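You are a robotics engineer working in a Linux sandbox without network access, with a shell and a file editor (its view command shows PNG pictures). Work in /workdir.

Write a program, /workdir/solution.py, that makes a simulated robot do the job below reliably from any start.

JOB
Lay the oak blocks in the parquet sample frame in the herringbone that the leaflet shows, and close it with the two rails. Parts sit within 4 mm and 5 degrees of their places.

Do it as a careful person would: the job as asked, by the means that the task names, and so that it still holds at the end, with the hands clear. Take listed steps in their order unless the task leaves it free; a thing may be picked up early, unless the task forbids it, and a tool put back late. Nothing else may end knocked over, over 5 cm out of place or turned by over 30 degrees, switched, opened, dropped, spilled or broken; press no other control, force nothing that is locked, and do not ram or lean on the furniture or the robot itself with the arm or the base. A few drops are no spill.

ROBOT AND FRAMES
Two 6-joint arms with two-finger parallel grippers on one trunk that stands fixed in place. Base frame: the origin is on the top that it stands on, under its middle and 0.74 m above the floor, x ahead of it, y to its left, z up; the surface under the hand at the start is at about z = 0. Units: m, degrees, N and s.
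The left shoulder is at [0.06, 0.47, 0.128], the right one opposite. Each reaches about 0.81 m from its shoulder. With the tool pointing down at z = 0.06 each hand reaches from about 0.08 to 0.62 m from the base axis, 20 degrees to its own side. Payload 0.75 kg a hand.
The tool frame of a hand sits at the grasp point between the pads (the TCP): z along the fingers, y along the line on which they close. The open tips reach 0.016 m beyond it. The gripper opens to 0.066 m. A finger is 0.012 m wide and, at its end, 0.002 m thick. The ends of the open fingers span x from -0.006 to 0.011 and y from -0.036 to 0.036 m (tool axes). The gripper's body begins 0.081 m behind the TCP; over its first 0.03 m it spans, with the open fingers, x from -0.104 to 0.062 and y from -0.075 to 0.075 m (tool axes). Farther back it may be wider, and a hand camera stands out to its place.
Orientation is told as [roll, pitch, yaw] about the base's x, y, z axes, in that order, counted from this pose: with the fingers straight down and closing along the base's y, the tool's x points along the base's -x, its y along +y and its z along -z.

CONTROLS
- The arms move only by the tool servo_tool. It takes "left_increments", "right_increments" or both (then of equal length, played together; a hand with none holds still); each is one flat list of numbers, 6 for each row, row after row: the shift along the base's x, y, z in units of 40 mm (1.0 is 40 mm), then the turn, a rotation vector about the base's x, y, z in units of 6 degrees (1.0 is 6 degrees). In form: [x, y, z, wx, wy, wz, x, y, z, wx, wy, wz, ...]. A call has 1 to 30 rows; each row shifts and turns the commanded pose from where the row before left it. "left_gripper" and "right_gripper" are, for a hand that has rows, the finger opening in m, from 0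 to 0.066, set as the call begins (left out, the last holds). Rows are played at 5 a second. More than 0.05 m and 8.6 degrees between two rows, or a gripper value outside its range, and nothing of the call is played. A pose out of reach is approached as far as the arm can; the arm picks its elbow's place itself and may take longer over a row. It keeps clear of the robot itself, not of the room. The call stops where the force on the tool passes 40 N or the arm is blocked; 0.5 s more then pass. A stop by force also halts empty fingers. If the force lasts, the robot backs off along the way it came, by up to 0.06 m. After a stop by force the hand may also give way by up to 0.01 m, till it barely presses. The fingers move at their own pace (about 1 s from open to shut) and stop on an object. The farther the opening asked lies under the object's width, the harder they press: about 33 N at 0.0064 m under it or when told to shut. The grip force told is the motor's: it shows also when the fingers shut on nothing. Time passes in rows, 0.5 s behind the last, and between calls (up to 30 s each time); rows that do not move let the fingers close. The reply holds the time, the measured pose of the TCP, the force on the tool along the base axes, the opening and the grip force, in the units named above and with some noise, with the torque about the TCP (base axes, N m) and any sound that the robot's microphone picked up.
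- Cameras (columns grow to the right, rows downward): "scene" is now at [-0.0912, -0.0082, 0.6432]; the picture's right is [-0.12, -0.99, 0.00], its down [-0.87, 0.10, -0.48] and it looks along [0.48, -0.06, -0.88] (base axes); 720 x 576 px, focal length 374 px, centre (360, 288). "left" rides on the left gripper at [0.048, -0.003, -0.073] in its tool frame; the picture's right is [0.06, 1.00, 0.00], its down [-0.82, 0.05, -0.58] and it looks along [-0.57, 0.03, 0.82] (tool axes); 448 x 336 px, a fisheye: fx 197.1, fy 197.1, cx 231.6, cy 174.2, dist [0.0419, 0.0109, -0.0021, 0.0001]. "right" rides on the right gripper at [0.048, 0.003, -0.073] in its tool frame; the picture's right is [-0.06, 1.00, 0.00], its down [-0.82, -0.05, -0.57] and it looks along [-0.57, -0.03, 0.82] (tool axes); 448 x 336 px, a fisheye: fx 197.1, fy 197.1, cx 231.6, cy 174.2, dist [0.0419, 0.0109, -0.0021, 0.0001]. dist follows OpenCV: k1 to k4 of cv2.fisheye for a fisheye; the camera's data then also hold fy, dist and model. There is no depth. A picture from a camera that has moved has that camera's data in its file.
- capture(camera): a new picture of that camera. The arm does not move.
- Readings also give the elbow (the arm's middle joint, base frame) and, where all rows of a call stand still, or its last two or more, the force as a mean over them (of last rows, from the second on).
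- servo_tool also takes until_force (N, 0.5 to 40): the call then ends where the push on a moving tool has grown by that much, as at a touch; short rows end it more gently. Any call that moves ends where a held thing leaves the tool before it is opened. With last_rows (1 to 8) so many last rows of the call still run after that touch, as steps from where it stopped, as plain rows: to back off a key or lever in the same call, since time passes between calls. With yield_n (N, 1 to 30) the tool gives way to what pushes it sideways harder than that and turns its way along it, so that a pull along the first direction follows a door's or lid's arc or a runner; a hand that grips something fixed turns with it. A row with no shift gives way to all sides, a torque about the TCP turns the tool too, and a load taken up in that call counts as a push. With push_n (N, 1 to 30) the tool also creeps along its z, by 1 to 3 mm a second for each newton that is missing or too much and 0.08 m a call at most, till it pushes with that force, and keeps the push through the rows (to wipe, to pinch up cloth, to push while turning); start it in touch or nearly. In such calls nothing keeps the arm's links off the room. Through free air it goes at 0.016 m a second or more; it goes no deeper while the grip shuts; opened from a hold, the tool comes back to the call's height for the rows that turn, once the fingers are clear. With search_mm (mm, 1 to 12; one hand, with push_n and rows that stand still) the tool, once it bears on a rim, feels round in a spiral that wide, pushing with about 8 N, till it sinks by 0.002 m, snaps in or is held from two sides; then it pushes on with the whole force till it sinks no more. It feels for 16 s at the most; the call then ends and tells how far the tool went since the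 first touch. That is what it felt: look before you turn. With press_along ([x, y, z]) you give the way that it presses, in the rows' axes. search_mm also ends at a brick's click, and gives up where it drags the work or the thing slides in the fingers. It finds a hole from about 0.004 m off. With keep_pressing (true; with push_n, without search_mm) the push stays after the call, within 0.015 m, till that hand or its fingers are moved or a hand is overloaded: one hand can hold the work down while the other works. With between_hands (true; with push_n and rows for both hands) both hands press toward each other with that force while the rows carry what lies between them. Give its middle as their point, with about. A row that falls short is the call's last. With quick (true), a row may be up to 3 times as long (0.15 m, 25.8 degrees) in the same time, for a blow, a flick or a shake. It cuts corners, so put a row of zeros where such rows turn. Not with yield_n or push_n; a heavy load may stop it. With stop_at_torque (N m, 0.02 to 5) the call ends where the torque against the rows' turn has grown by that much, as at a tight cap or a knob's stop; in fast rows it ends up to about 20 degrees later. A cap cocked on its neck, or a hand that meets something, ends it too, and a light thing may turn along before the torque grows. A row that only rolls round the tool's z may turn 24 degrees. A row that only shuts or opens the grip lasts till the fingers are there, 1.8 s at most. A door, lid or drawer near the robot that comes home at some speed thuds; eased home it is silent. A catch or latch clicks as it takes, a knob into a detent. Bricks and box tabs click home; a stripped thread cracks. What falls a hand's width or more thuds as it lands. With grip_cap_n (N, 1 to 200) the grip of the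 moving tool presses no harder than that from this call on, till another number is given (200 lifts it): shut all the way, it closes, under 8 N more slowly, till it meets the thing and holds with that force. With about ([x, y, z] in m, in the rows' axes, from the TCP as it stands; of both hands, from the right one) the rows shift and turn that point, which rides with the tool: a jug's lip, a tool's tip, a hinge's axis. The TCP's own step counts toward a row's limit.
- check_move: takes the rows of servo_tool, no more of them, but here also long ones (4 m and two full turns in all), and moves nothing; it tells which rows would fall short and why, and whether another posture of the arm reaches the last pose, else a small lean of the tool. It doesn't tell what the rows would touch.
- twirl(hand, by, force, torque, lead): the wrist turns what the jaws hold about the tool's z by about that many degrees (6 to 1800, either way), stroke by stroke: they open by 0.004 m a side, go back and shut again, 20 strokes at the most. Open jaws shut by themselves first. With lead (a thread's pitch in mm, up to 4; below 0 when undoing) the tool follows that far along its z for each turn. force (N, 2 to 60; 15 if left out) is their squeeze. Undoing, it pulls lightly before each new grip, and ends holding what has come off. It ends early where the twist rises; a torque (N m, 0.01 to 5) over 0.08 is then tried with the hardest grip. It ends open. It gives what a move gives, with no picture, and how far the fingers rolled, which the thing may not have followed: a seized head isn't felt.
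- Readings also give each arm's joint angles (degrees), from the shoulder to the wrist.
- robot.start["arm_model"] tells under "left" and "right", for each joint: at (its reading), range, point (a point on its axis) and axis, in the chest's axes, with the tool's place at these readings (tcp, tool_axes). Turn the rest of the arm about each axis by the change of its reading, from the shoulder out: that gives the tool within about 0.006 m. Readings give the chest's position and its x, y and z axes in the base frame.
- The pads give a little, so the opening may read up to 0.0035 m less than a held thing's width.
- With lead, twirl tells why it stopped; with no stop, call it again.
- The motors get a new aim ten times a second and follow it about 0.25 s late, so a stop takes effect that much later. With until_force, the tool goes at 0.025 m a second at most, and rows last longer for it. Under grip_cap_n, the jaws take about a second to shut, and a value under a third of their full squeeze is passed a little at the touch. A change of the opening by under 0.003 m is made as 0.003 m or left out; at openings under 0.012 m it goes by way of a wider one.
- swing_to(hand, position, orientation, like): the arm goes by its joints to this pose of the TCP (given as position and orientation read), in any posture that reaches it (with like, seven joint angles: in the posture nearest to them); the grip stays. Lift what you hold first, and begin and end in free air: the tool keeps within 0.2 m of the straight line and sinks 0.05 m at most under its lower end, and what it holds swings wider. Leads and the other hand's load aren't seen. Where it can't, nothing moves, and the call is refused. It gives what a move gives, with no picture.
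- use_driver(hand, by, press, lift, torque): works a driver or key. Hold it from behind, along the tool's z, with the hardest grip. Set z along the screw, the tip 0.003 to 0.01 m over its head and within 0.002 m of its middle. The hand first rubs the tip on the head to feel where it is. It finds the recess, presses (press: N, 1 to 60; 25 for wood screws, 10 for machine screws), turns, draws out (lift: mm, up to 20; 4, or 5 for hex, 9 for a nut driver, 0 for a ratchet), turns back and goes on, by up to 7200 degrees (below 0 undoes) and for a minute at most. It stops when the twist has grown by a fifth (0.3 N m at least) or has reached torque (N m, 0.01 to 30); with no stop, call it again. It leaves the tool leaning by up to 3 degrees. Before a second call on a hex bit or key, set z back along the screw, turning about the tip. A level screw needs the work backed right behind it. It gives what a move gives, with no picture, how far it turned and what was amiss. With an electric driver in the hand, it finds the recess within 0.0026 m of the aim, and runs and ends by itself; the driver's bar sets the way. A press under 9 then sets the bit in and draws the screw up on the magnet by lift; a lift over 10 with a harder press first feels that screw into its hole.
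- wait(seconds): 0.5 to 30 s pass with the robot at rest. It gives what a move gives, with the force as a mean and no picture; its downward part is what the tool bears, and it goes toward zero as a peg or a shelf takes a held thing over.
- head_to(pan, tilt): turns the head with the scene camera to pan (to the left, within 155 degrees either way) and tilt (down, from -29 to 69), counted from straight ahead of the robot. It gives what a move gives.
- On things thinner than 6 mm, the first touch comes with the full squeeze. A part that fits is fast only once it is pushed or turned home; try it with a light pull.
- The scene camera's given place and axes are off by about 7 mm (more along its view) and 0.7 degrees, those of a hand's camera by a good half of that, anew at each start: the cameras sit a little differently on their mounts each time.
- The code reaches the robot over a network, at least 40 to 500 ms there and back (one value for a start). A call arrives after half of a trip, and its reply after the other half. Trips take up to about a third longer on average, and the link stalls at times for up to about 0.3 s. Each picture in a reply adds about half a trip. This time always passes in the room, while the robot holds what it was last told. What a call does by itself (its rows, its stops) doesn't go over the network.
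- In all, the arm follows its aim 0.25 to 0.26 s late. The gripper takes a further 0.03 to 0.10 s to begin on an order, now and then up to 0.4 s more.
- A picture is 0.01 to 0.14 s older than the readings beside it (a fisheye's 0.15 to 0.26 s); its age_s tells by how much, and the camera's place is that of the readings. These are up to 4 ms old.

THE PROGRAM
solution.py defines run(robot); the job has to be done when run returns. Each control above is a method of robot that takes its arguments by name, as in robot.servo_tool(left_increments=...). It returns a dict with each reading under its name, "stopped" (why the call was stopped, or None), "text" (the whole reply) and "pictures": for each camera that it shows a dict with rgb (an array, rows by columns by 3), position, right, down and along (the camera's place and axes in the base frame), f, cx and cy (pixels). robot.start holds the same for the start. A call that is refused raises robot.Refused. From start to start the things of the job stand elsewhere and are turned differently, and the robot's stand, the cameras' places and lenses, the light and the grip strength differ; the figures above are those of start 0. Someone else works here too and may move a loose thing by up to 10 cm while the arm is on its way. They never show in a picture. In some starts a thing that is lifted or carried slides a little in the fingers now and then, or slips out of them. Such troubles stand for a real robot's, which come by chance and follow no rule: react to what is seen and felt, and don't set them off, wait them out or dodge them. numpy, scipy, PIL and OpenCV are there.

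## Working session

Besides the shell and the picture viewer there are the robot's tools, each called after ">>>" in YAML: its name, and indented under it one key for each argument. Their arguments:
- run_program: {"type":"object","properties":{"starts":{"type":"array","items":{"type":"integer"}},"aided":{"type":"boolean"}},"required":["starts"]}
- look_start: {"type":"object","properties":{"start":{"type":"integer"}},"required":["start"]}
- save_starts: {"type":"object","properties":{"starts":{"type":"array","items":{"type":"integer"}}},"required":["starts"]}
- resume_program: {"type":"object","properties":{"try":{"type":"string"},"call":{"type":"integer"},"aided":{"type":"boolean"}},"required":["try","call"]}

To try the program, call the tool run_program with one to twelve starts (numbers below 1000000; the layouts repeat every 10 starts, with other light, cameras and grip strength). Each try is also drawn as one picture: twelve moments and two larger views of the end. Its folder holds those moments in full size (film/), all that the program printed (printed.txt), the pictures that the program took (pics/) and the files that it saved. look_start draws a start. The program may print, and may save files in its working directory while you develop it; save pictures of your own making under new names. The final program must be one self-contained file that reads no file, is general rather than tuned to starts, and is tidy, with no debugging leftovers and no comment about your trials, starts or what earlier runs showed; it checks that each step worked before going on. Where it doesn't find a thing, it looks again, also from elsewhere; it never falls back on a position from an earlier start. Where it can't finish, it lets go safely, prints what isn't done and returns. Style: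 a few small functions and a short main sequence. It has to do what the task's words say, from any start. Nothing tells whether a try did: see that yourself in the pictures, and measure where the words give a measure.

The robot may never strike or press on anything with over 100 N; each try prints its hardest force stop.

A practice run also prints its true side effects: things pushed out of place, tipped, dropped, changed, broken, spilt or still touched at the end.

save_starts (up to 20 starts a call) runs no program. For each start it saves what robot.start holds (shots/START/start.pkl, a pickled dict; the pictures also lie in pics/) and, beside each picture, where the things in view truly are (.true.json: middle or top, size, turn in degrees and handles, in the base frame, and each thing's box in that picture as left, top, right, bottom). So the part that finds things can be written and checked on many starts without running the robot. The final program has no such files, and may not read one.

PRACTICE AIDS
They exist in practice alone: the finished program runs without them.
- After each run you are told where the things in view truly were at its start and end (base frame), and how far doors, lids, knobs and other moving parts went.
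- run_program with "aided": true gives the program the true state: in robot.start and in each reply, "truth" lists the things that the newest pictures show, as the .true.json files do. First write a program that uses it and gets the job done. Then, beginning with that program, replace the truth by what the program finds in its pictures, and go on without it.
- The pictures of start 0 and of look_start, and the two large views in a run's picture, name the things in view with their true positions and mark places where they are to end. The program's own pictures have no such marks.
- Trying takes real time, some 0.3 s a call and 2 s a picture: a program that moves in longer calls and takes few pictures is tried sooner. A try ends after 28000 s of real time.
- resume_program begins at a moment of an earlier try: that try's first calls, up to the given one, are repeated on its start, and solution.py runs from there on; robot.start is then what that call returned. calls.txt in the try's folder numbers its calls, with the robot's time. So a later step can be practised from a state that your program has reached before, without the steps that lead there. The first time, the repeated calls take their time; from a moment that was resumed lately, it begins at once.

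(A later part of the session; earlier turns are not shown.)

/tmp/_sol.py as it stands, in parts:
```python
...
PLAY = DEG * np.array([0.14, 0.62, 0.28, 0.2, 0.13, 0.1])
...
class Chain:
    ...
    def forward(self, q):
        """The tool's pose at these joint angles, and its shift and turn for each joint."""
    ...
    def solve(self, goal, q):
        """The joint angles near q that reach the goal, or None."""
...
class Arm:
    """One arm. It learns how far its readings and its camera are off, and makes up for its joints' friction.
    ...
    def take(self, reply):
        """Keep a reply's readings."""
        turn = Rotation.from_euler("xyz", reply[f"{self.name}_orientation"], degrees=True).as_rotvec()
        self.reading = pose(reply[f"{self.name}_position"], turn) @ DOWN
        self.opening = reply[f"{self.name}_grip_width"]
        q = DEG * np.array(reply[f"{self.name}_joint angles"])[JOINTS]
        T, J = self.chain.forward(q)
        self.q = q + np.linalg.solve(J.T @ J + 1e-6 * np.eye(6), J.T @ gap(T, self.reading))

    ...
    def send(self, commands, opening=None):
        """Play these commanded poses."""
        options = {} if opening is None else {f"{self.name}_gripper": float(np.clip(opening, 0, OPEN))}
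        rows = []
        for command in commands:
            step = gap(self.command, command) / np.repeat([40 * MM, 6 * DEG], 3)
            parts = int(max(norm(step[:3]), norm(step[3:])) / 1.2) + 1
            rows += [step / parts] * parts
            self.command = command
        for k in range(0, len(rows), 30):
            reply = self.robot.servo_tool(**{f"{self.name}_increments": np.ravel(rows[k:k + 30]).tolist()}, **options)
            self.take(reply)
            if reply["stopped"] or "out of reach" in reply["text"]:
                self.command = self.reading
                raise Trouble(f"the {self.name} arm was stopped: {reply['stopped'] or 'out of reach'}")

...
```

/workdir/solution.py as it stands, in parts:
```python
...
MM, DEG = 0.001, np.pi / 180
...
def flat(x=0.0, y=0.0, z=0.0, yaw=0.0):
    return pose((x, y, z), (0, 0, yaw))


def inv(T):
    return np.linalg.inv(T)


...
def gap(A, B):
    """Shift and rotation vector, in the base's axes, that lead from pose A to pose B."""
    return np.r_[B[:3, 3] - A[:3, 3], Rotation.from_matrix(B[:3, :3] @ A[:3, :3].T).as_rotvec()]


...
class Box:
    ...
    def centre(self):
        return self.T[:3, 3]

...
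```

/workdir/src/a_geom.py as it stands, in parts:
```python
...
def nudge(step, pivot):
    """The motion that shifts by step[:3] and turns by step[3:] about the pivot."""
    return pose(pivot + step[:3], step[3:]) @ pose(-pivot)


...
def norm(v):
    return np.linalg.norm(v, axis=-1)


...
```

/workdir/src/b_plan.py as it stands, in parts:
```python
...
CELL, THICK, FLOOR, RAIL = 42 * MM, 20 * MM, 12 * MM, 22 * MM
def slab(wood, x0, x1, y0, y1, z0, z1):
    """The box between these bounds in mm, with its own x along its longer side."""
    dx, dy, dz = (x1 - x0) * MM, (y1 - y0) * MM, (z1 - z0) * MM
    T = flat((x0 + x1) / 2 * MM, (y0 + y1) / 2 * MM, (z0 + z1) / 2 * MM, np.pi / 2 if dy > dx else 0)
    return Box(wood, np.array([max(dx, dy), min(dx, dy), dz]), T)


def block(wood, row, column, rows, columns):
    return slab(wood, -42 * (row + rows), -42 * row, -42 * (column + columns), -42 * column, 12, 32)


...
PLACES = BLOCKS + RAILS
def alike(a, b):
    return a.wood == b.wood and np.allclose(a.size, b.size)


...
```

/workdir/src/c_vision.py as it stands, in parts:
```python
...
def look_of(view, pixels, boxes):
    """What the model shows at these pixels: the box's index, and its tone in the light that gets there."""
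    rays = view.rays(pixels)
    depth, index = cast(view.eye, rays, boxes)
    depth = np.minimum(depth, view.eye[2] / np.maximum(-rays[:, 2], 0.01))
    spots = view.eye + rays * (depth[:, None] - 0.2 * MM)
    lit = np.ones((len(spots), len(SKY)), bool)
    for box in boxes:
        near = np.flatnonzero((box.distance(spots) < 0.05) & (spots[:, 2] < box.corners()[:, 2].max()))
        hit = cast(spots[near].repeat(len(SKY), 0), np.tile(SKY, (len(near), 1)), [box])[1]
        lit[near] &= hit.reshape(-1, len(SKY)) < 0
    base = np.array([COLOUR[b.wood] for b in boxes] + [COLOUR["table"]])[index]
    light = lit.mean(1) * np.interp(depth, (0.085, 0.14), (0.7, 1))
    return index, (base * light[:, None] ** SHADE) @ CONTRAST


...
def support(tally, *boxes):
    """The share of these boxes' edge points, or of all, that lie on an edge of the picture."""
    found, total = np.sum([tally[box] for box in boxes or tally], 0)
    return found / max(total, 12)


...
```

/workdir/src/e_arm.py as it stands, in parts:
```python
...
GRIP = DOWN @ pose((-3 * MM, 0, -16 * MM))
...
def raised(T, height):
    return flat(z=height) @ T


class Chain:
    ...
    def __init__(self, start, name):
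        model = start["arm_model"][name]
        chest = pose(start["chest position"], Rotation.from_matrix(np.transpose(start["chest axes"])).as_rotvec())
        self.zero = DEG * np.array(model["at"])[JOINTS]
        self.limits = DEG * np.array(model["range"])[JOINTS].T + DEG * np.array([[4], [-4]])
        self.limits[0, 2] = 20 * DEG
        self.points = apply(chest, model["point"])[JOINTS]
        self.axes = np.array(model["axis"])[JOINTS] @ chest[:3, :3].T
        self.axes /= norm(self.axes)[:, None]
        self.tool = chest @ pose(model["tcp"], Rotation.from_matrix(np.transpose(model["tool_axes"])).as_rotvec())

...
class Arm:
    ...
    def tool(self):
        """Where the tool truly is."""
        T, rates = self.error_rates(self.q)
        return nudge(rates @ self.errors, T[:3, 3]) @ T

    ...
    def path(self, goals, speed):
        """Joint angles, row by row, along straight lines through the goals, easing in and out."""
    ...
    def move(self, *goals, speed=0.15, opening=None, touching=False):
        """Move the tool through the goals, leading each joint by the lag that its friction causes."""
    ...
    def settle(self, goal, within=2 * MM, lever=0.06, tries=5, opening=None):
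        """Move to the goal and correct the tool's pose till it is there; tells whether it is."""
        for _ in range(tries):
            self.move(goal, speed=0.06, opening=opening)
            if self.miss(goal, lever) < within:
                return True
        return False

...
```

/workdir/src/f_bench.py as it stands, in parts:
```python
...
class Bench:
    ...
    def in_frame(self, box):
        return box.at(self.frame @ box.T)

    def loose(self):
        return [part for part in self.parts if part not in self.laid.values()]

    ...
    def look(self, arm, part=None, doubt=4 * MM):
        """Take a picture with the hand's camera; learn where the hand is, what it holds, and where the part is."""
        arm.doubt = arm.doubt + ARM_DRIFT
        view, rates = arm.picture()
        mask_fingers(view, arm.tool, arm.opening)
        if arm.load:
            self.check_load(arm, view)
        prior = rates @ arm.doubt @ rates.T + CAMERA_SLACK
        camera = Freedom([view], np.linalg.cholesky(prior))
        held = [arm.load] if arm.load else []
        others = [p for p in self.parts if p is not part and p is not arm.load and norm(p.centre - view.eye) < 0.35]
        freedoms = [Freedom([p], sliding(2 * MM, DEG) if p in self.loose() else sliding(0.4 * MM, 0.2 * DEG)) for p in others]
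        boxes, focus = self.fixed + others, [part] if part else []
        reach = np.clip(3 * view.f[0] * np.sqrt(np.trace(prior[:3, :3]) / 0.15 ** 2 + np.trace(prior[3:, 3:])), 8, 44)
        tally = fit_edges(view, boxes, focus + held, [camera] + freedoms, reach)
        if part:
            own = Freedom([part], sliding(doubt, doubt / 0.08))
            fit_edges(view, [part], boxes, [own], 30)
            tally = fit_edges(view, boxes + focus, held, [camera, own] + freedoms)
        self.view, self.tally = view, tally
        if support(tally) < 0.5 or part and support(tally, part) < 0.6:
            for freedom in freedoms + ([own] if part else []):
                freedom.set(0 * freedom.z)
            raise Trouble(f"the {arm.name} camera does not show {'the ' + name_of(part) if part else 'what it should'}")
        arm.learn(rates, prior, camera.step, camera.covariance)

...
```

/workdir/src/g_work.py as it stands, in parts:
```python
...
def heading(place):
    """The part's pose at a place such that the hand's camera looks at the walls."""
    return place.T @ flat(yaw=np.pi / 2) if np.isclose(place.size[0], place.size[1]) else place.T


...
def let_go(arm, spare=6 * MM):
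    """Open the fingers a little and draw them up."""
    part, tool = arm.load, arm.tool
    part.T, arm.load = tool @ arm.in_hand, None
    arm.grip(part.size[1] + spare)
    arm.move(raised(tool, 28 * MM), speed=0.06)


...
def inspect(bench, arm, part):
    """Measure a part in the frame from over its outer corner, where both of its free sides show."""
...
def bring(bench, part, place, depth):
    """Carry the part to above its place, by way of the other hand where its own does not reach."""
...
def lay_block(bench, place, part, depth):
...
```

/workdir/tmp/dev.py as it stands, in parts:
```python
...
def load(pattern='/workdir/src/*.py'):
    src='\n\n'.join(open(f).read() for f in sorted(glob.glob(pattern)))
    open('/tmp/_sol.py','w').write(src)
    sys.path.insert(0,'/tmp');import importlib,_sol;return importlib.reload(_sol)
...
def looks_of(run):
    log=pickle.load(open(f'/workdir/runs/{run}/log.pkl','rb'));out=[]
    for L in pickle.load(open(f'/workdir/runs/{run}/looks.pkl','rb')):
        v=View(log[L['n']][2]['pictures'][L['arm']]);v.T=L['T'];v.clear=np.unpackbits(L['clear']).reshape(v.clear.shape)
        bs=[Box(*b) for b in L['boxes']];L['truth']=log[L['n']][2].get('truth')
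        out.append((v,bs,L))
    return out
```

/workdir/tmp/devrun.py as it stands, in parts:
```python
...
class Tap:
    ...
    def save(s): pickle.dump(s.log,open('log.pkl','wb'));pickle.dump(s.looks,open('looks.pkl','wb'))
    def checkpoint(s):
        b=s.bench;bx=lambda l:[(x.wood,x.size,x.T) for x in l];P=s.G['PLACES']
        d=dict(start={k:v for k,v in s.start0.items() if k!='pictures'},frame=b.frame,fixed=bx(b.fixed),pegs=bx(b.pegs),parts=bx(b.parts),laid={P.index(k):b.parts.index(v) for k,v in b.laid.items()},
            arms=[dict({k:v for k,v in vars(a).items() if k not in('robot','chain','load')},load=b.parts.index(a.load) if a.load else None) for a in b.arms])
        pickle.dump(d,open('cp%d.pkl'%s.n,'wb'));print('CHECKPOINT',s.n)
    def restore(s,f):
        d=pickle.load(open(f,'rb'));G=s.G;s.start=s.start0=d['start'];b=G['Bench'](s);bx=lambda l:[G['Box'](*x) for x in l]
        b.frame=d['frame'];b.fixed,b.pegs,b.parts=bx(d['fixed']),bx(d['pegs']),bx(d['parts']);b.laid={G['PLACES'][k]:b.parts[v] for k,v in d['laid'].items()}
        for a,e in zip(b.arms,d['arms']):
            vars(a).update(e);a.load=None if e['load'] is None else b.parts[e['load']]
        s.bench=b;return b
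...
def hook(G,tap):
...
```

```bash
cd /workdir; grep -vE " load " runs/009_start1/printed.txt | cut -c1-200 | sed -n 14,110p | sed -E 's/corr \[[^]]*\]//'; python - <<'E'
import pickle,numpy as np
np.set_printoptions(precision=2,suppress=True)
for s in range(20):
    d=pickle.load(open(f'shots/{s}/start.pkl','rb'))
    print(s,*[np.array(d[f'{a}_{k}']) for a in('left','right') for k in('position','orientation')],d['right_joint angles'][3],d['left_joint angles'][3])
E
```

```text
CHECKPOINT 49
55 look10 l  sup 0.95/409  long dark block 127/127 est-true [-1.2  2.8  0.   0. ] 0.2s
73 look13 l  sup 0.94/484  long dark block 108/128 est-true [0.1 0.4 0.  0.3] TRUE-PLACE [ -5.5 -10.5   0.    0. ] 0.1s
86 look14 l  sup 0.94/526  long dark block 102/126 est-true [0.7 0.5 0.  0.2] TRUE-PLACE [-0.5 -0.5  0.   0. ] 0.2s
   overhang [-0.1  0.2]
CHECKPOINT 86
90 look15 l  sup 0.97/366  short dark block 124/124 est-true [ 0.9  1.7  0.  -0.2] 0.2s
108 look18 l  sup 0.97/449  short dark block 107/118 est-true [0.2 0.1 0.  0. ] TRUE-PLACE [ -6.5 -12.5   0.    0. ] 0.2s
122 look19 l  sup 0.97/424  short dark block 78/83 est-true [ 0.6 -0.1  0.   0.1] TRUE-PLACE [-0.5  0.5  0.   0. ] 0.2s
   overhang [-0.1 -0.3]
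CHECKPOINT 122
126 look20 l  sup 0.94/221  square dark block 93/93 est-true [-0.2  3.5  0.   0.2] 0.1s
145 look23 l  sup 0.96/408  square dark block 78/83 est-true [ 0.3 -0.2  0.  -0.1] TRUE-PLACE [-12.5  -5.5   0.    0. ] 0.2s
162 look24 l  sup 0.98/389  square dark block 62/66 est-true [0.4 0.2 0.  0.2] TRUE-PLACE [-0.5  0.5  0.   0. ] 0.1s
   overhang [ 0.2 -0.7]
CHECKPOINT 162
168 look25 r  sup 0.98/618  long light block 124/124 est-true [-0.3 -2.   0.  -0.5] 0.2s
187 look28 r  sup 0.98/391  long light block 76/78 est-true [-0.5  0.4  0.   0. ] TRUE-PLACE [-10.5  -4.5   0.    0. ] 0.2s
201 look29 r  sup 0.94/350  long light block 75/79 est-true [0.3 0.1 0.  0.3] TRUE-PLACE [-0.5  1.5  0.   0. ] 0.2s
   overhang [ 0.6 -1.5]
CHECKPOINT 201
205 look30 r  sup 0.98/503  long light block 126/126 est-true [-0.1 -1.5  0.   0.3] 0.2s
225 look33 r  sup 0.98/518  long light block 75/77 est-true [-0.3  0.2  0.   0.2] TRUE-PLACE [-11.5  -3.5   0.    0. ] 0.2s
239 look34 r  sup 0.99/433  long light block 50/50 est-true [-0.6  0.2  0.   0.5] TRUE-PLACE [-0.5  0.5  0.   1. ] 0.2s
   overhang [ 2.7 -0.2]
250 look35 r  sup 0.98/441  long light block 53/54 est-true [-0.3  0.5  0.   0.3] TRUE-PLACE [0.5 0.5 0.  0. ] 0.2s
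   overhang [ 0.1 -0.9]
CHECKPOINT 250
256 look36 l  sup 0.95/400  long light block 128/128 est-true [-0.9  1.9  0.   0.1] 0.2s
274 look39 l  sup 0.96/469  long light block 77/82 est-true [-0.2  0.6  0.   0.1] TRUE-PLACE [-11.5  -7.5   0.    0. ] 0.2s
288 look40 l  sup 0.98/408  long light block 61/63 est-true [-0.2 -0.   0.   0.3] TRUE-PLACE [-0.5  0.5  0.   0. ] 0.2s
   overhang [ 1.1 -0.4]
297 look41 l  sup 0.99/401  long light block 56/57 est-true [-0.1  0.7  0.   0.5] TRUE-PLACE [ 0.5 -0.5  0.   0. ] 0.2s
   overhang [0.2 0. ]
CHECKPOINT 297
301 look42 l  sup 0.94/410  long light block 131/131 est-true [-0.2  1.8  0.  -0. ] 0.2s
319 look45 l  sup 0.96/501  long light block 82/83 est-true [-0.1  0.2  0.  -0.3] TRUE-PLACE [-11.5 -30.5   0.    0. ] 0.2s
332 look46 l  sup 0.98/477  long light block 84/88 est-true [ 0.1  0.2  0.  -0.3] TRUE-PLACE [-1.5 -0.5  0.   0. ] 0.2s
   overhang [1.7 0.4]
340 look47 l  sup 0.99/421  long light block 60/62 est-true [-0.  -0.1  0.   0.5] TRUE-PLACE [ 0.5 -0.5  0.   0. ] 0.2s
   overhang [0.  0.7]
CHECKPOINT 340
346 look48 r  sup 0.97/214  square dark block 90/90 est-true [ 1.4 -3.1  0.   0.6] 0.2s
351 look49 r  sup 0.98/387  square dark block 88/88 est-true [ 1.1 -2.6  0.   0.7] 0.1s
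369 look52 r  sup 0.96/588  square dark block 77/82 est-true [0.1 0.5 0.  0.5] TRUE-PLACE [-11.5  -6.5   0.    0. ] 0.3s
383 look53 r  sup 0.98/564  square dark block 84/84 est-true [0.3 0.2 0.  0.5] TRUE-PLACE [ 0.5 -0.5  0.   0. ] 0.2s
   overhang [-0.6  0.5]
CHECKPOINT 383
387 look54 r  sup 0.98/375  short dark block 120/120 est-true [-0.2 -2.2  0.  -0.2] 0.1s
406 look57 r  sup 0.97/664  short dark block 105/108 est-true [-0.3 -0.1  0.   0. ] TRUE-PLACE [ -3.5 -10.5   0.    0. ] 0.3s
420 look58 r  sup 0.98/605  short dark block 98/102 est-true [0.4 0.3 0.  0. ] TRUE-PLACE [0.5 0.5 0.  0. ] 0.3s
   overhang [-0.9 -0.8]
CHECKPOINT 420
424 look59 r  sup 0.99/207  long dark block 126/126 est-true [-0.3 -3.6  0.  -0.3] 0.1s
442 look62 r  sup 0.95/689  long dark block 96/119 est-true [-0.1 -0.6  0.  -0. ] TRUE-PLACE [ -4.5 -10.5   0.    0. ] 0.3s
455 look63 r  sup 0.97/649  long dark block 94/105 est-true [-0.2 -0.3  0.  -0.1] TRUE-PLACE [0.5 1.5 0.  0. ] 0.2s
   overhang [-0.3 -1.1]
CHECKPOINT 455
459 look64 r  sup 0.89/423  long dark block 122/122 est-true [ 0.4 -1.5  0.  -0.5] 0.1s
479 look67 r  sup 0.97/638  long dark block 133/139 est-true [0.4 0.3 0.  0.1] TRUE-PLACE [-11.5  -9.5   0.    7. ] 0.2s
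494 look68 r  sup 0.99/557  long dark block 97/99 est-true [-0.   0.3  0.  -0.1] TRUE-PLACE [-0.5  1.5  0.   0. ] 0.2s
   overhang [ 0.6 -1.6]
CHECKPOINT 494
499 look69 l  sup 1.00/93  square light block 93/93 est-true [2.1 2.4 0.  0.3] 0.1s
Traceback (most recent call last):
  File "solution.py", line 1077, in run
    lay_block(bench,place,part,14*MM if k<11 else 9*MM);bench.laid[kind]=part;robot.checkpoint()
    ~~~~~~~~~^^^^^^^^^^^^^^^^^^^^^^^^^^^^^^^^^^^^^^^^^^
  File "solution.py", line 1050, in lay_block
    arm = bring(bench, part, place, depth)
  File "solution.py", line 1030, in bring
    pick(bench, arm, part, 14 * MM)
    ~~~~^^^^^^^^^^^^^^^^^^^^^^^^^^^
  File "solution.py", line 913, in pick
    bench.look(arm)
    ~~~~~~~~~~^^^^^
  File "/workdir/tmp/devrun.py", line 63, in look2
    r=look(bench,arm,part,*a,**k);ok='';return r
  File "solution.py", line 832, in look
    raise Trouble(f"the {arm.name} camera does not show {'the ' + name_of(part) if part else 'what it should'}")
<run_path>.Trouble: the left camera does not show what it should
0 [0.3  0.18 0.28] [ 0.6  0.6 -0.1] [ 0.34 -0.08  0.22] [-0.8  0.6  0.3] 53.6 72.3
1 [0.32 0.34 0.31] [ 0.4  0.6 -0.1] [ 0.4  -0.47  0.2 ] [-0.1  0.8  0. ] 99.2 85.8
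2 [0.26 0.39 0.34] [0.2 0.6 0.1] [ 0.4  -0.47  0.2 ] [-0.1  0.9  0.1] 99.2 90.4
3 [0.35 0.22 0.22] [ 0.5  0.6 -0.2] [ 0.33 -0.13  0.22] [-0.7  0.5  0.2] 72.2 84.2
4 [0.32 0.39 0.24] [ 0.3  0.7 -0.1] [ 0.4  -0.47  0.2 ] [-0.1  0.8  0.2] 99.2 104.3
5 [0.3  0.3  0.33] [0.5 0.6 0. ] [ 0.4  -0.58  0.21] [ 0.4  1.6 -0.2] 91.2 79.4
6 [0.37 0.42 0.29] [0.1 0.7 0. ] [ 0.4  -0.47  0.2 ] [-0.2  0.8  0. ] 99.2 85.3
7 [0.3  0.34 0.31] [0.4 0.6 0. ] [ 0.4  -0.47  0.2 ] [-0.1  0.8  0.2] 99.2 89.9
8 [0.27 0.35 0.31] [0.3 0.4 0. ] [0.29 0.01 0.22] [-0.8  0.5  0.3] 14.6 94.6
9 [0.31 0.42 0.29] [0.  0.7 0. ] [ 0.29 -0.01  0.22] [-0.9  0.5  0.2] 38.3 96.1
10 [0.31 0.18 0.27] [ 0.7  0.6 -0.1] [ 0.35 -0.06  0.22] [-0.8  0.6  0.3] 42.7 74.1
11 [0.29 0.38 0.28] [0.3 0.6 0. ] [ 0.29 -0.01  0.22] [-0.9  0.4  0.1] 32.1 99.2
12 [0.29 0.41 0.27] [0.3 0.6 0. ] [ 0.4  -0.47  0.2 ] [-0.1  0.9  0.1] 99.2 103.4
13 [0.32 0.14 0.27] [ 0.7  0.5 -0.2] [ 0.33 -0.13  0.22] [-0.7  0.5  0.2] 72.3 61.6
14 [0.27 0.36 0.35] [0.4 0.5 0. ] [ 0.4  -0.47  0.2 ] [-0.1  0.8  0.2] 99.2 85.5
15 [0.32 0.41 0.27] [0.2 0.7 0. ] [ 0.4  -0.47  0.2 ] [-0.2  0.8  0.2] 99.1 100.7
16 [0.34 0.46 0.24] [0.1 0.8 0. ] [ 0.4  -0.47  0.2 ] [-0.2  0.8  0. ] 99.2 103.0
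17 [0.3  0.42 0.32] [0.3 0.6 0.1] [ 0.4  -0.47  0.2 ] [-0.1  0.8  0.2] 99.2 91.1
18 [0.35 0.44 0.26] [0.2 0.7 0. ] [ 0.4  -0.47  0.2 ] [-0.1  0.8  0.2] 99.2 97.2
19 [0.33 0.41 0.33] [0.  0.6 0. ] [ 0.4  -0.47  0.2 ] [-0.1  0.8  0. ] 99.2 82.5
```

```bash
cd /workdir; python - <<'E'
import json
T=json.load(open('shots/1/pics/000_scene.true.json'))['things']
print({(t['name'],tuple(t['size'])) for t in T})
p='src/c_vision.py';s=open(p).read()
s=s.replace("light = lit.mean(1) * np.interp(depth, (0.085, 0.14), (0.7, 1))","light = np.minimum(lit.mean(1), np.interp(depth, (0.085, 0.14), (0.7, 1)))")
open(p,'w').write(s)
p='src/e_arm.py';s=open(p).read()
s=s.replace("        self.limits[0, 2] = 20 * DEG\n","")
open(p,'w').write(s)
p='src/b_plan.py';s=open(p).read()
s=s.replace('''    return slab(wood, -42 * (row + rows), -42 * row, -42 * (column + columns), -42 * column, 12, 32)
''','''    """A block over these cells, pushed up to its neighbours; it is a little smaller than the cells."""
    x, y, dx, dy = -41.7 * (row + rows / 2), -41.7 * (column + columns / 2), 21 * rows - 0.2, 21 * columns - 0.2
    return slab(wood, x - dx, x + dx, y - dy, y + dy, 12, 32)
''')
open(p,'w').write(s)
p='src/f_bench.py';s=open(p).read()
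s=s.replace('''        if support(tally) < 0.5 or part''','''        if not part and sum(total for _, total in tally.values()) < 40:
            return
        if support(tally) < 0.5 or part''')
open(p,'w').write(s)
p='src/g_work.py';s=open(p).read()
s+='''

def thread_rail(bench, arm, place):
    """Lower the held rail onto its pegs, circling till they have entered the holes."""
    part = arm.load
    goal = heading(place) @ inv(arm.in_hand)
    depth = THICK / 2 - (inv(arm.in_hand) @ inv(GRIP))[2, 3]
    show = lambda tag: print("   ", tag, gap(heading(place), arm.tool @ arm.in_hand) / np.repeat([MM, DEG], 3))
    print("   depth", depth)
    arm.settle(raised(goal, THICK + 4 * MM), 1.5 * MM, part.size[0] / 2, tries=8)
    show("above")
    arm.settle(raised(goal, 18 * MM), 1.3 * MM, part.size[0] / 2, tries=4)
    show("close")
    arm.move(raised(goal, depth - 1 * MM), speed=0.02, touching=True)
    show("down")
    for radius in (1.5 * MM, 2.5 * MM, 3.5 * MM):
        if arm.tool[2, 3] < goal[2, 3] + depth + 1.5 * MM:
            break
        circle = [flat(radius * np.cos(a), radius * np.sin(a), depth - 3 * MM) @ goal for a in np.arange(0, 7, 0.7)]
        arm.move(*circle, raised(goal, depth - 3 * MM), speed=0.02, touching=True)
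        show("circle")
    let_go(arm)
    part.T = heading(place)


def lay_rail(bench, place, part):
    arm = bring(bench, part, place, 8 * MM)
    bench.robot.checkpoint()
    thread_rail(bench, arm, place)
    arm = inspect(bench, arm, part)
'''
open(p,'w').write(s)
p='tmp/devrun.py';s=open(p).read()
s=s.replace("b.laid={G['PLACES'][k]","\n        for x in b.parts: x.size=min([p.size for p in G['PLACES']],key=lambda z:np.abs(z-x.size).sum())\n        b.laid={G['PLACES'][k]").replace(";\n        for x in b.parts","\n        for x in b.parts")
open(p,'w').write(s)
E
cat > tmp/e5.py <<'E'
import sys; sys.path.insert(0,'/workdir/tmp')
import devrun
def run(robot):
    robot=devrun.Tap(robot);devrun.hook(globals(),robot)
    try:
        bench=robot.restore('/workdir/runs/009_start1/cp494.pkl');bench.seen=None
        for k,kind in enumerate(PLACES):
            if kind in bench.laid: continue
            place=bench.in_frame(kind)
            part=min([p for p in bench.loose() if alike(p,place)],key=lambda p:-p.centre[1] if k in(0,1,2,5,6) else p.centre[1])
            if k<12: lay_block(bench,place,part,14*MM if k<11 else 9*MM)
            else: lay_rail(bench,place,part)
            bench.laid[kind]=part;robot.checkpoint()
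    finally:
        robot.save()
E
cat src/*.py tmp/e5.py > solution.py; sed -n '492,496p' runs/009_start1/calls.txt | cut -c1-200
```

```text
{('short dark oak block', (0.084, 0.042, 0.02)), ('long frame rail', (0.316, 0.022, 0.02)), ('square light oak block', (0.042, 0.042, 0.02)), ('long light oak block', (0.126, 0.042, 0.02)), ('short frame rail', (0.168, 0.022, 0.02)), ('long dark oak block', (0.126, 0.042, 0.02)), ('square dark oak block', (0.042, 0.042, 0.02))}
492 918.7 s servo_tool
493 919.6 s servo_tool
494 919.8 s capture
495 925.9 s servo_tool
496 931.5 s servo_tool
```

>>> resume_program:
  try: "009_start1"
  call: 494
  aided: true

```text
start 1: the program crashed; ended at 1077 s after 79 calls; force stops 0; side effects: none; picture: runs/010_start1/film.png
truly, at the start (base frame, m): long light oak block middle [0.251, 0.305, 0.01], turned -8.0 degrees; long light oak block middle [0.263, -0.289, 0.01], turned 3.0 degrees; long light oak block middle [0.265, 0.37, 0.01], turned 0.0 degrees; square light oak block middle [0.406, 0.357, 0.01], turned 6.0 degrees; square dark oak block middle [0.415, -0.42, 0.01], turned -13.0 degrees; long light oak block middle [0.231, -0.35, 0.01], turned 1.0 degrees; long dark oak block middle [0.259, 0.465, 0.01], turned -21.0 degrees; short dark oak block middle [0.41, 0.277, 0.01], turned -37.0 degrees; short dark oak block middle [0.384, -0.351, 0.01], turned 0.0 degrees; long dark oak block middle [0.261, -0.465, 0.01], turned 28.0 degrees; square dark oak block middle [0.379, 0.478, 0.01], turned 34.0 degrees; long dark oak block middle [0.43, -0.283, 0.01], turned -1.0 degrees; short frame rail middle [0.238, 0.222, 0.01], turned 3.0 degrees; long frame rail middle [0.32, -0.211, 0.01], turned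 6.0 degrees
truly, at the end (base frame, m): long light oak block middle [0.258, 0.094, 0.022], turned 90.0 degrees; long light oak block middle [0.342, 0.011, 0.022], turned 90.0 degrees; long light oak block middle [0.3, 0.053, 0.022], turned 90.0 degrees; square light oak block middle [0.258, -0.114, 0.022], turned -90.0 degrees; square dark oak block middle [0.258, 0.011, 0.022], turned -90.0 degrees; long light oak block middle [0.383, -0.03, 0.022], turned 90.0 degrees; long dark oak block middle [0.341, 0.137, 0.022], turned 0.0 degrees; short dark oak block middle [0.362, 0.095, 0.022], turned 0.0 degrees; short dark oak block middle [0.279, -0.031, 0.022], turned 0.0 degrees; long dark oak block middle [0.3, -0.072, 0.022], turned 0.0 degrees; square dark oak block middle [0.384, 0.053, 0.022], turned 0.0 degrees; long dark oak block middle [0.341, -0.114, 0.022], turned 180.0 degrees; short frame rail middle [0.233, 0.226, 0.01], turned 23.0 degrees; long frame rail middle [0.32, -0.211, 0.01], turned 6.0 degrees; parquet leaflet middle [0.596, 0.061, 0.133], turned -96.0 degrees
ook3 r  sup 0.96/371 corr [ 0.1 -0.4  1.1  0.1  0.1  0. ] square light block 88/88 est-true [-0.5 -0.4  0.   0.3] 0.1s
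33 look4 r  sup 0.96/208 corr [-0.3 -0.1  0.8  0.1  0.1  0. ] load 87/98 [ 2.2  0.3 17.4 -0.1 -1.2  0. ] est-true [-0.6  0.6  0.2  0.3] 0.1s
37 look5 r  sup 0.95/262 corr [ 0.4 -0.1 -0.9 -0.   0.  -0. ] load 65/81 [ 2.2 -0.8 17.5 -0.3 -1.  -0.3] est-true [-0.5 -0.5  0.2  0.1] TRUE-PLACE [ 2.4  0.6 32.   0. ] tilt 1 0.1s
   settle 8 False [-0.8 -0.6 -0.7 -0.2  0.2 -0. ]
52 look6 r  sup 0.98/593 corr [-0.   0.3  0.2  0.1  0.1  0. ] square light block 57/58 est-true [-0.4 -0.1  0.   0.5] TRUE-PLACE [-1.6 -5.4  0.   0. ] 0.2s
67 look7 r  sup 0.97/586 corr [ 0.1  0.1  0.1  0.  -0.  -0. ] square light block 62/63 est-true [-0.2  0.1  0.   0. ] TRUE-PLACE [-0.6 -0.4  0.   0. ] 0.1s
   overhang [0.8 0.3]
CHECKPOINT 67
72 look8 l  sup 0.93/493 corr [-0.4  0.1 -0.3  0.1  0.1 -0.1] short rail 119/119 est-true [0.7 1.  0.  0.2] 0.1s
78 look9 l  sup 0.98/144 corr [ 0.1 -0.2 -0.2 -0.1 -0.1  0. ] load 84/87 [ 1.   0.2 11.9  0.   0.4  0. ] est-true [ 2.7  1.1 -0.6 -0.6] 0.1s
   # 79 ['stopped in row 10 (left hand): the held thing left the tool; the commanded pose is now the measured one']
Traceback (most recent call last):
  File "solution.py", line 1107, in run
    else: lay_rail(bench,place,part)
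          ~~~~~~~~^^^^^^^^^^^^^^^^^^
  File "solution.py", line 1092, in lay_rail
    arm = bring(bench, part, place, 8 * MM)
  File "solution.py", line 1036, in bring
    bench.travel(arm, raised(spot, 45 * MM) @ inv(arm.in_hand))
    ~~~~~~~~~~~~^^^^^^^^^^^^^^^^^^^^^^^^^^^^^^^^^^^^^^^^^^^^^^^
  File "solution.py", line 762, in travel
    arm.move(lift, *(upright(*p) for p in (a, (a + b) / 2, b)), raised(goal, ends[1][2] - there[2]), opening=opening)
    ~~~~~~~~^^^^^^^^^^^^^^^^^^^^^^^^^^^^^^^^^^^^^^^^^^^^^^^^^^^^^^^^^^^^^^^^^^^^^^^^^^^^^^^^^^^^^^^^^^^^^^^^^^^^^^^^^
  File "solution.py", line 671, in move
    self.send(commands, opening)
    ~~~~~~~~~^^^^^^^^^^^^^^^^^^^
  File "solution.py", line 660, in send
    raise Trouble(f"the {self.name} arm was stopped: {reply['stopped'] or 'out of reach'}")
<run_path>.Trouble: the left arm was stopped: stopped in row 10 (left hand): the held thing left the tool; the commanded pose is now the measured one
```

```bash
cd /workdir
cut -c1-200 runs/010_start1/printed.txt | head -8; cat src/g_work.py | sed -n 1,60p; ls runs/010_start1 runs/010_start1/film
```

```text
5 look0 l  sup 1.00/92 corr [-0.2  0.1 -0.5 -0.   0.  -0. ] square light block 92/92 est-true [2.1 1.8 0.  0.3] 0.1s
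11 look1 l  sup 0.00/0 corr [ 0.2 -0.1  0.4  0.  -0.   0. ] load 101/105 [ 3.3  0.3 11.7  0.  -1.2 -0.1] est-true [1.7 2.5 0.8 0.3] 0.1s
16 look2 l  sup 1.00/229 corr [-0.3 -0.3  0.7 -0.1  0.   0.1] load 96/105 [ 3.5 -0.  11.8  0.1 -0.6 -0.6] est-true [-0.  -0.7  0.6  0.4] 0.1s
26 look3 r  sup 0.96/371 corr [ 0.1 -0.4  1.1  0.1  0.1  0. ] square light block 88/88 est-true [-0.5 -0.4  0.   0.3] 0.1s
33 look4 r  sup 0.96/208 corr [-0.3 -0.1  0.8  0.1  0.1  0. ] load 87/98 [ 2.2  0.3 17.4 -0.1 -1.2  0. ] est-true [-0.6  0.6  0.2  0.3] 0.1s
37 look5 r  sup 0.95/262 corr [ 0.4 -0.1 -0.9 -0.   0.  -0. ] load 65/81 [ 2.2 -0.8 17.5 -0.3 -1.  -0.3] est-true [-0.5 -0.5  0.2  0.1] TRUE-PLACE [ 2.4  0.6 32.   0. ] tilt 1 0.1s
   settle 8 False [-0.8 -0.6 -0.7 -0.2  0.2 -0. ]
52 look6 r  sup 0.98/593 corr [-0.   0.3  0.2  0.1  0.1  0. ] square light block 57/58 est-true [-0.4 -0.1  0.   0.5] TRUE-PLACE [-1.6 -5.4  0.   0. ] 0.2s
# ---------------------------------------------------------------- handling the parts

def finger_outline(opening, depth):
    """Points on the outer faces of both fingers, at this height over their tips, in the axes of the tips."""
    y = opening / 2 + 2 * MM + 0.3 * depth
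    return np.array([(x, side * y, 0) for x in (-8 * MM, 0, 8 * MM) for side in (1, -1)])


def best_grip(bench, arm, part, depth):
    """The tool's pose and opening with the most room around the fingers, or None."""
    best, width = (-np.inf, None), part.size[1]
    for T in same_poses(part):
        for along in np.linspace(-0.2, 0.2, 5) * min(part.size[0] - 0.03, 0.1):
            tips = T @ flat(along, 0, THICK / 2 - depth)
            hold = tips @ GRIP
            if not arm.reaches(hold, raised(hold, TRAVEL + THICK)):
                continue
            ahead = apply(hold, [(x, y, 0) for x in (-0.104, 0.062) for y in (-0.075, 0.075)])[:, 0].max()
            cost = 0.2 * abs(along) + 0.5 * MM * abs(arm.roll(hold)) + 0.1 * max(ahead - 0.49, 0)
            for opening in width + np.arange(6, 25, 3) * MM:
                outside = bench.room(apply(tips, finger_outline(opening, depth)), part).min()
                margin = min(outside + 2 * MM, (opening - width) / 2)
                if margin > 1.5 * MM and margin - cost > best[0]:
                    best = (margin - cost, (hold, opening))
    return best[1]


def pick(bench, arm, part, depth):
    """Take the part by its sides, with the fingertips this deep under its top."""
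    for _ in range(3):
        grip = best_grip(bench, arm, part, depth)
        if grip is None:
            raise Trouble(f"there is no room to grip the {name_of(part)}")
        hold, opening = grip
        above = raised(hold, depth + 30 * MM)
        if arm.miss(above) < 15 * MM and bench.seen is part:
            break
        bench.travel(arm, above, OPEN)
        bench.look(arm, part)
        bench.seen = part
    arm.settle(raised(hold, depth + 7 * MM), 2.5 * MM, opening=opening)
    if not arm.settle(hold, 2.5 * MM, tries=3) and arm.miss(hold) > 4 * MM:
        raise Trouble(f"the fingers did not get down around the {name_of(part)}")
    arm.grip(0)
    if abs(arm.opening + 1.5 * MM - part.size[1]) > 4 * MM:
        raise Trouble(f"the fingers did not close on the {name_of(part)}")
    offset = (inv(arm.tool) @ part.T)[:3, 3]
    arm.load, arm.in_hand = part, pose((offset[0], 0, offset[2]), (0, np.pi, 0))
    arm.move(raised(hold, 30 * MM), speed=0.08)
    bench.look(arm)


def heading(place):
    """The part's pose at a place such that the hand's camera looks at the walls."""
    return place.T @ flat(yaw=np.pi / 2) if np.isclose(place.size[0], place.size[1]) else place.T


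def landing(bench, arm, place):
    """The pose close to its place at which the held block and the fingers go down with the most room."""
    part, tips = arm.load, inv(arm.in_hand) @ inv(GRIP)
runs/010_start1:
calls.txt
cp67.pkl
dbg
film
film.png
log.pkl
looks.pkl
pics
printed.txt
solution.py

runs/010_start1/film:
00_0s.png
01_46s.png
02_82s.png
03_125s.png
04_176s.png
05_252s.png
06_351s.png
07_489s.png
08_674s.png
09_789s.png
10_925s.png
11_1077s.png
```

View /workdir/runs/010_start1/film.png

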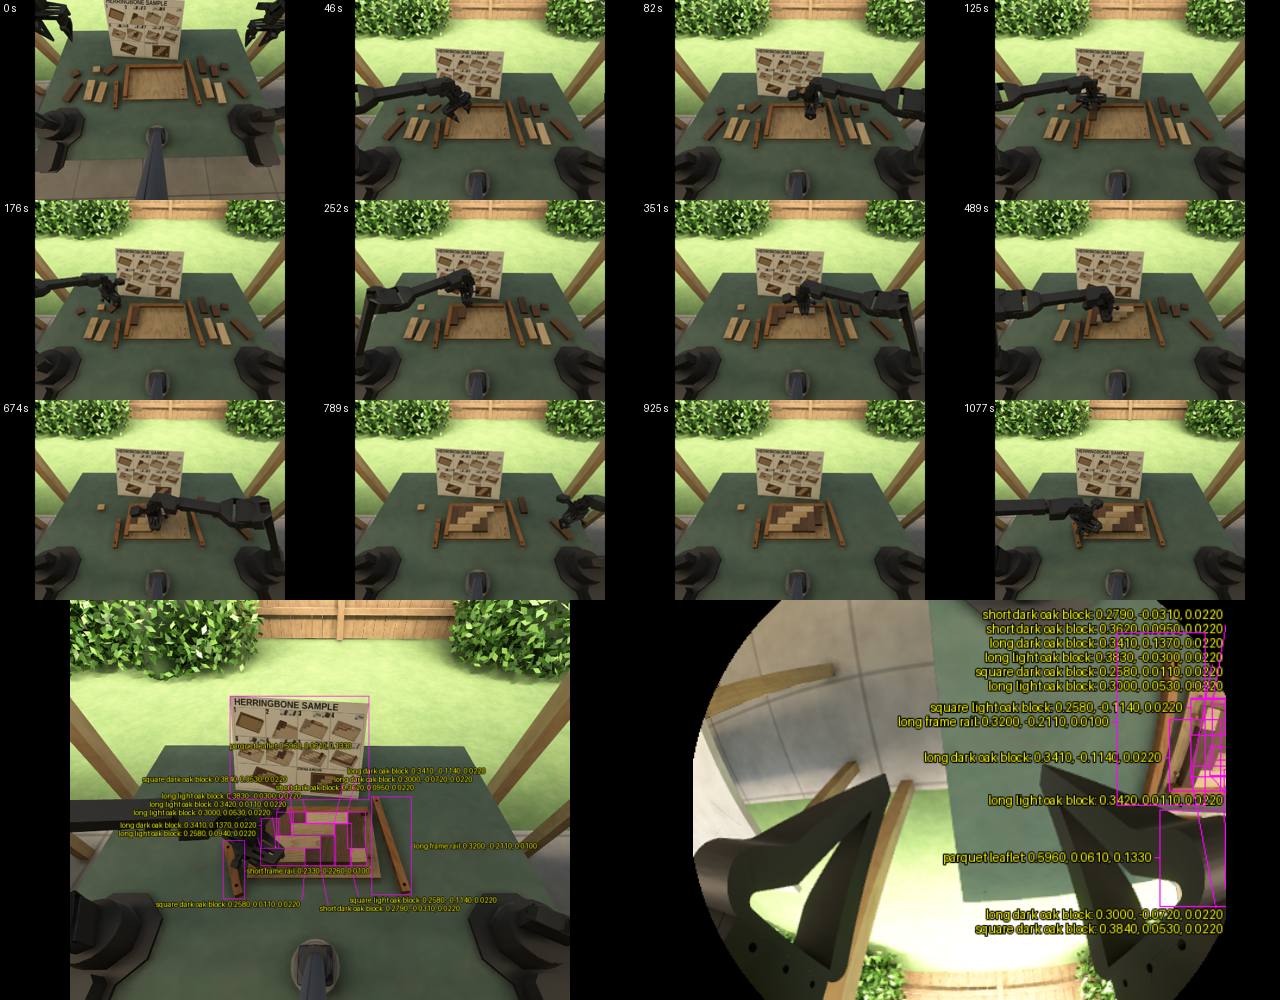

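```bash
cd /workdir; cat > tmp/an11.py <<'E'
import sys; sys.path.insert(0,'tmp')
from dev import *
class R: pass
for run in sys.argv[1:]:
    log=pickle.load(open(f'runs/{run}/log.pkl','rb'));r=R();r.start=log[0][2]
    for name in('left','right'):
        a=Arm(r,name);cmd=a.reading;rows=[];prev=a.q;way=np.zeros(6);W=[]
        for k,kw,rep in log[1:]:
            if k!='servo_tool' or name+'_increments' not in kw: continue
            inc=np.reshape(kw[name+'_increments'],(-1,6))*np.repeat([.04,6*DEG],3)
            for s in inc:
                cmd=nudge(s,cmd[:3,3])@cmd
                if np.abs(s).max()>0:
                    o=prev
                    for _ in range(4):
                        T,J=a.chain.forward(o);o=o+np.linalg.solve(J,gap(T,cmd))
                    way=np.where(np.abs(o-prev)>.02*DEG,np.sign(o-prev),way);prev=o
            a.take(rep)
            if kw.get(name+'_gripper')==0 and rep[name+'_grip_width']>.01 and len(inc)==3: W.append(rep[name+'_grip_width']*1e3)
            if np.abs(inc).max()>0 and a.reading[2,3]>.06:
                J=a.chain.forward(a.q)[1];rows.append((norm(a.reading[:2,3]-a.shoulder[:2]),*((a.q-prev+way*PLAY)/DEG),(J@(a.q-prev+way*PLAY))[2]*1e3))
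        rows=np.array(rows);print(run,name,'widths',np.array(W))
        for lo in np.arange(.15,.6,.05):
            m=rows[(rows[:,0]>=lo)&(rows[:,0]<lo+.05)]
            if len(m): print('  r %.2f n %3d'%(lo,len(m)),np.median(m[:,1:],0),m[:,[2,3,7]].std(0))
E
python tmp/an11.py 009_start1 008_start4
```

```text
009_start1 left widths [40.9 40.6 40.6 40.9 40.9 40.6]
  r 0.20 n  10 [-0.09  0.37 -0.01  0.63  0.38 -0.09 -0.37] [0.32 0.18 0.68]
  r 0.25 n   2 [ 0.24 -0.32  0.03  0.09  0.37  0.25  1.29] [0.3  0.08 0.92]
  r 0.30 n   2 [ 0.64  0.16  0.19 -0.72  0.97  1.26 -1.71] [0.2  0.19 0.2 ]
  r 0.35 n   4 [ 0.61  0.41 -0.02 -0.61  0.57  0.92 -2.49] [0.12 0.23 0.54]
  r 0.40 n  18 [ 0.24  0.54  0.09 -0.46  0.38  0.46 -4.9 ] [0.47 0.74 0.96]
  r 0.45 n  25 [ 0.28  0.97 -0.14 -0.59  0.6   0.46 -6.81] [0.55 0.83 1.2 ]
  r 0.50 n  13 [ 0.27  1.35 -0.64 -0.77  1.14  0.47 -7.92] [0.4  0.63 0.9 ]
  r 0.55 n   3 [ 0.28  1.53 -1.37 -0.68  1.6   0.62 -7.68] [0.25 0.55 0.61]
009_start1 right widths [40.9 40.9 40.6 40.6 40.9 40.9]
  r 0.20 n  10 [-0.47 -0.09 -0.11  0.49  0.18 -0.37  1.02] [0.47 0.26 1.83]
  r 0.25 n   2 [ 0.38 -0.23  0.09 -0.62  0.18  0.8   0.8 ] [0.07 0.14 0.99]
  r 0.30 n   2 [-0.3  -0.1   0.27  0.05 -0.03 -0.41 -0.71] [0.09 0.11 0.93]
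  r 0.35 n   7 [-0.13  0.68 -0.17 -0.24  0.97 -0.01 -3.09] [0.5  0.8  0.89]
  r 0.40 n  10 [-0.01  0.3   0.84 -0.62 -0.02  0.03 -5.37] [0.38 0.63 0.99]
  r 0.45 n  25 [-0.02  0.42  0.9  -0.56 -0.18  0.15 -6.82] [0.33 0.63 1.47]
  r 0.50 n  11 [-0.25  0.17  1.26  0.48 -0.87 -0.36 -8.65] [0.29 0.38 1.44]
  r 0.55 n   3 [ -0.26   0.49   0.72   0.34  -0.56  -0.25 -10.1 ] [0.14 0.36 1.35]
008_start4 left widths [40.9 40.6 40.6 40.9 40.9]
  r 0.15 n   2 [ 0.82 -0.81  0.12 -0.51  1.02  0.96  1.99] [0.2  0.08 0.27]
  r 0.20 n   9 [-0.57  0.07  0.3   0.39  0.29 -0.53 -0.9 ] [0.42 0.21 1.68]
  r 0.35 n   3 [ 0.09 -0.08  0.98 -0.02 -0.2   0.13 -3.57] [0.19 0.28 0.78]
  r 0.40 n  11 [ 0.15  0.38  0.59 -0.42 -0.01  0.34 -5.9 ] [0.33 0.67 1.19]
  r 0.45 n  18 [ 0.22  0.64  0.31 -0.44  0.19  0.29 -6.45] [0.34 0.5  1.19]
  r 0.50 n   6 [ 0.37  1.17 -0.75 -0.57  1.61  0.42 -7.81] [0.6  0.95 1.7 ]
  r 0.55 n   2 [ 0.4   1.14 -0.76 -0.57  1.63  0.53 -7.17] [0.18 0.4  0.37]
008_start4 right widths [40.9 40.9]
  r 0.15 n   2 [ 0.51 -0.3  -0.22 -0.63  1.02  0.71  1.86] [0.01 0.08 0.37]
  r 0.20 n   7 [-0.13  0.41 -0.35  0.1   0.1  -0.21  0.26] [0.38 0.14 1.7 ]
  r 0.25 n   2 [ 0.33 -0.53  0.2  -0.55  0.27  0.76  1.64] [0.1  0.03 0.61]
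  r 0.45 n  12 [ 0.14  0.76 -0.03 -0.5   0.39  0.24 -6.22] [0.34 0.55 1.4 ]
  r 0.50 n   9 [-0.31  0.57  0.72  0.5  -0.35 -0.41 -9.08] [0.33 0.2  3.29]
  r 0.55 n   3 [-0.44  0.47  0.95  0.56 -0.42 -0.26 -9.44] [0.24 0.52 0.54]
```

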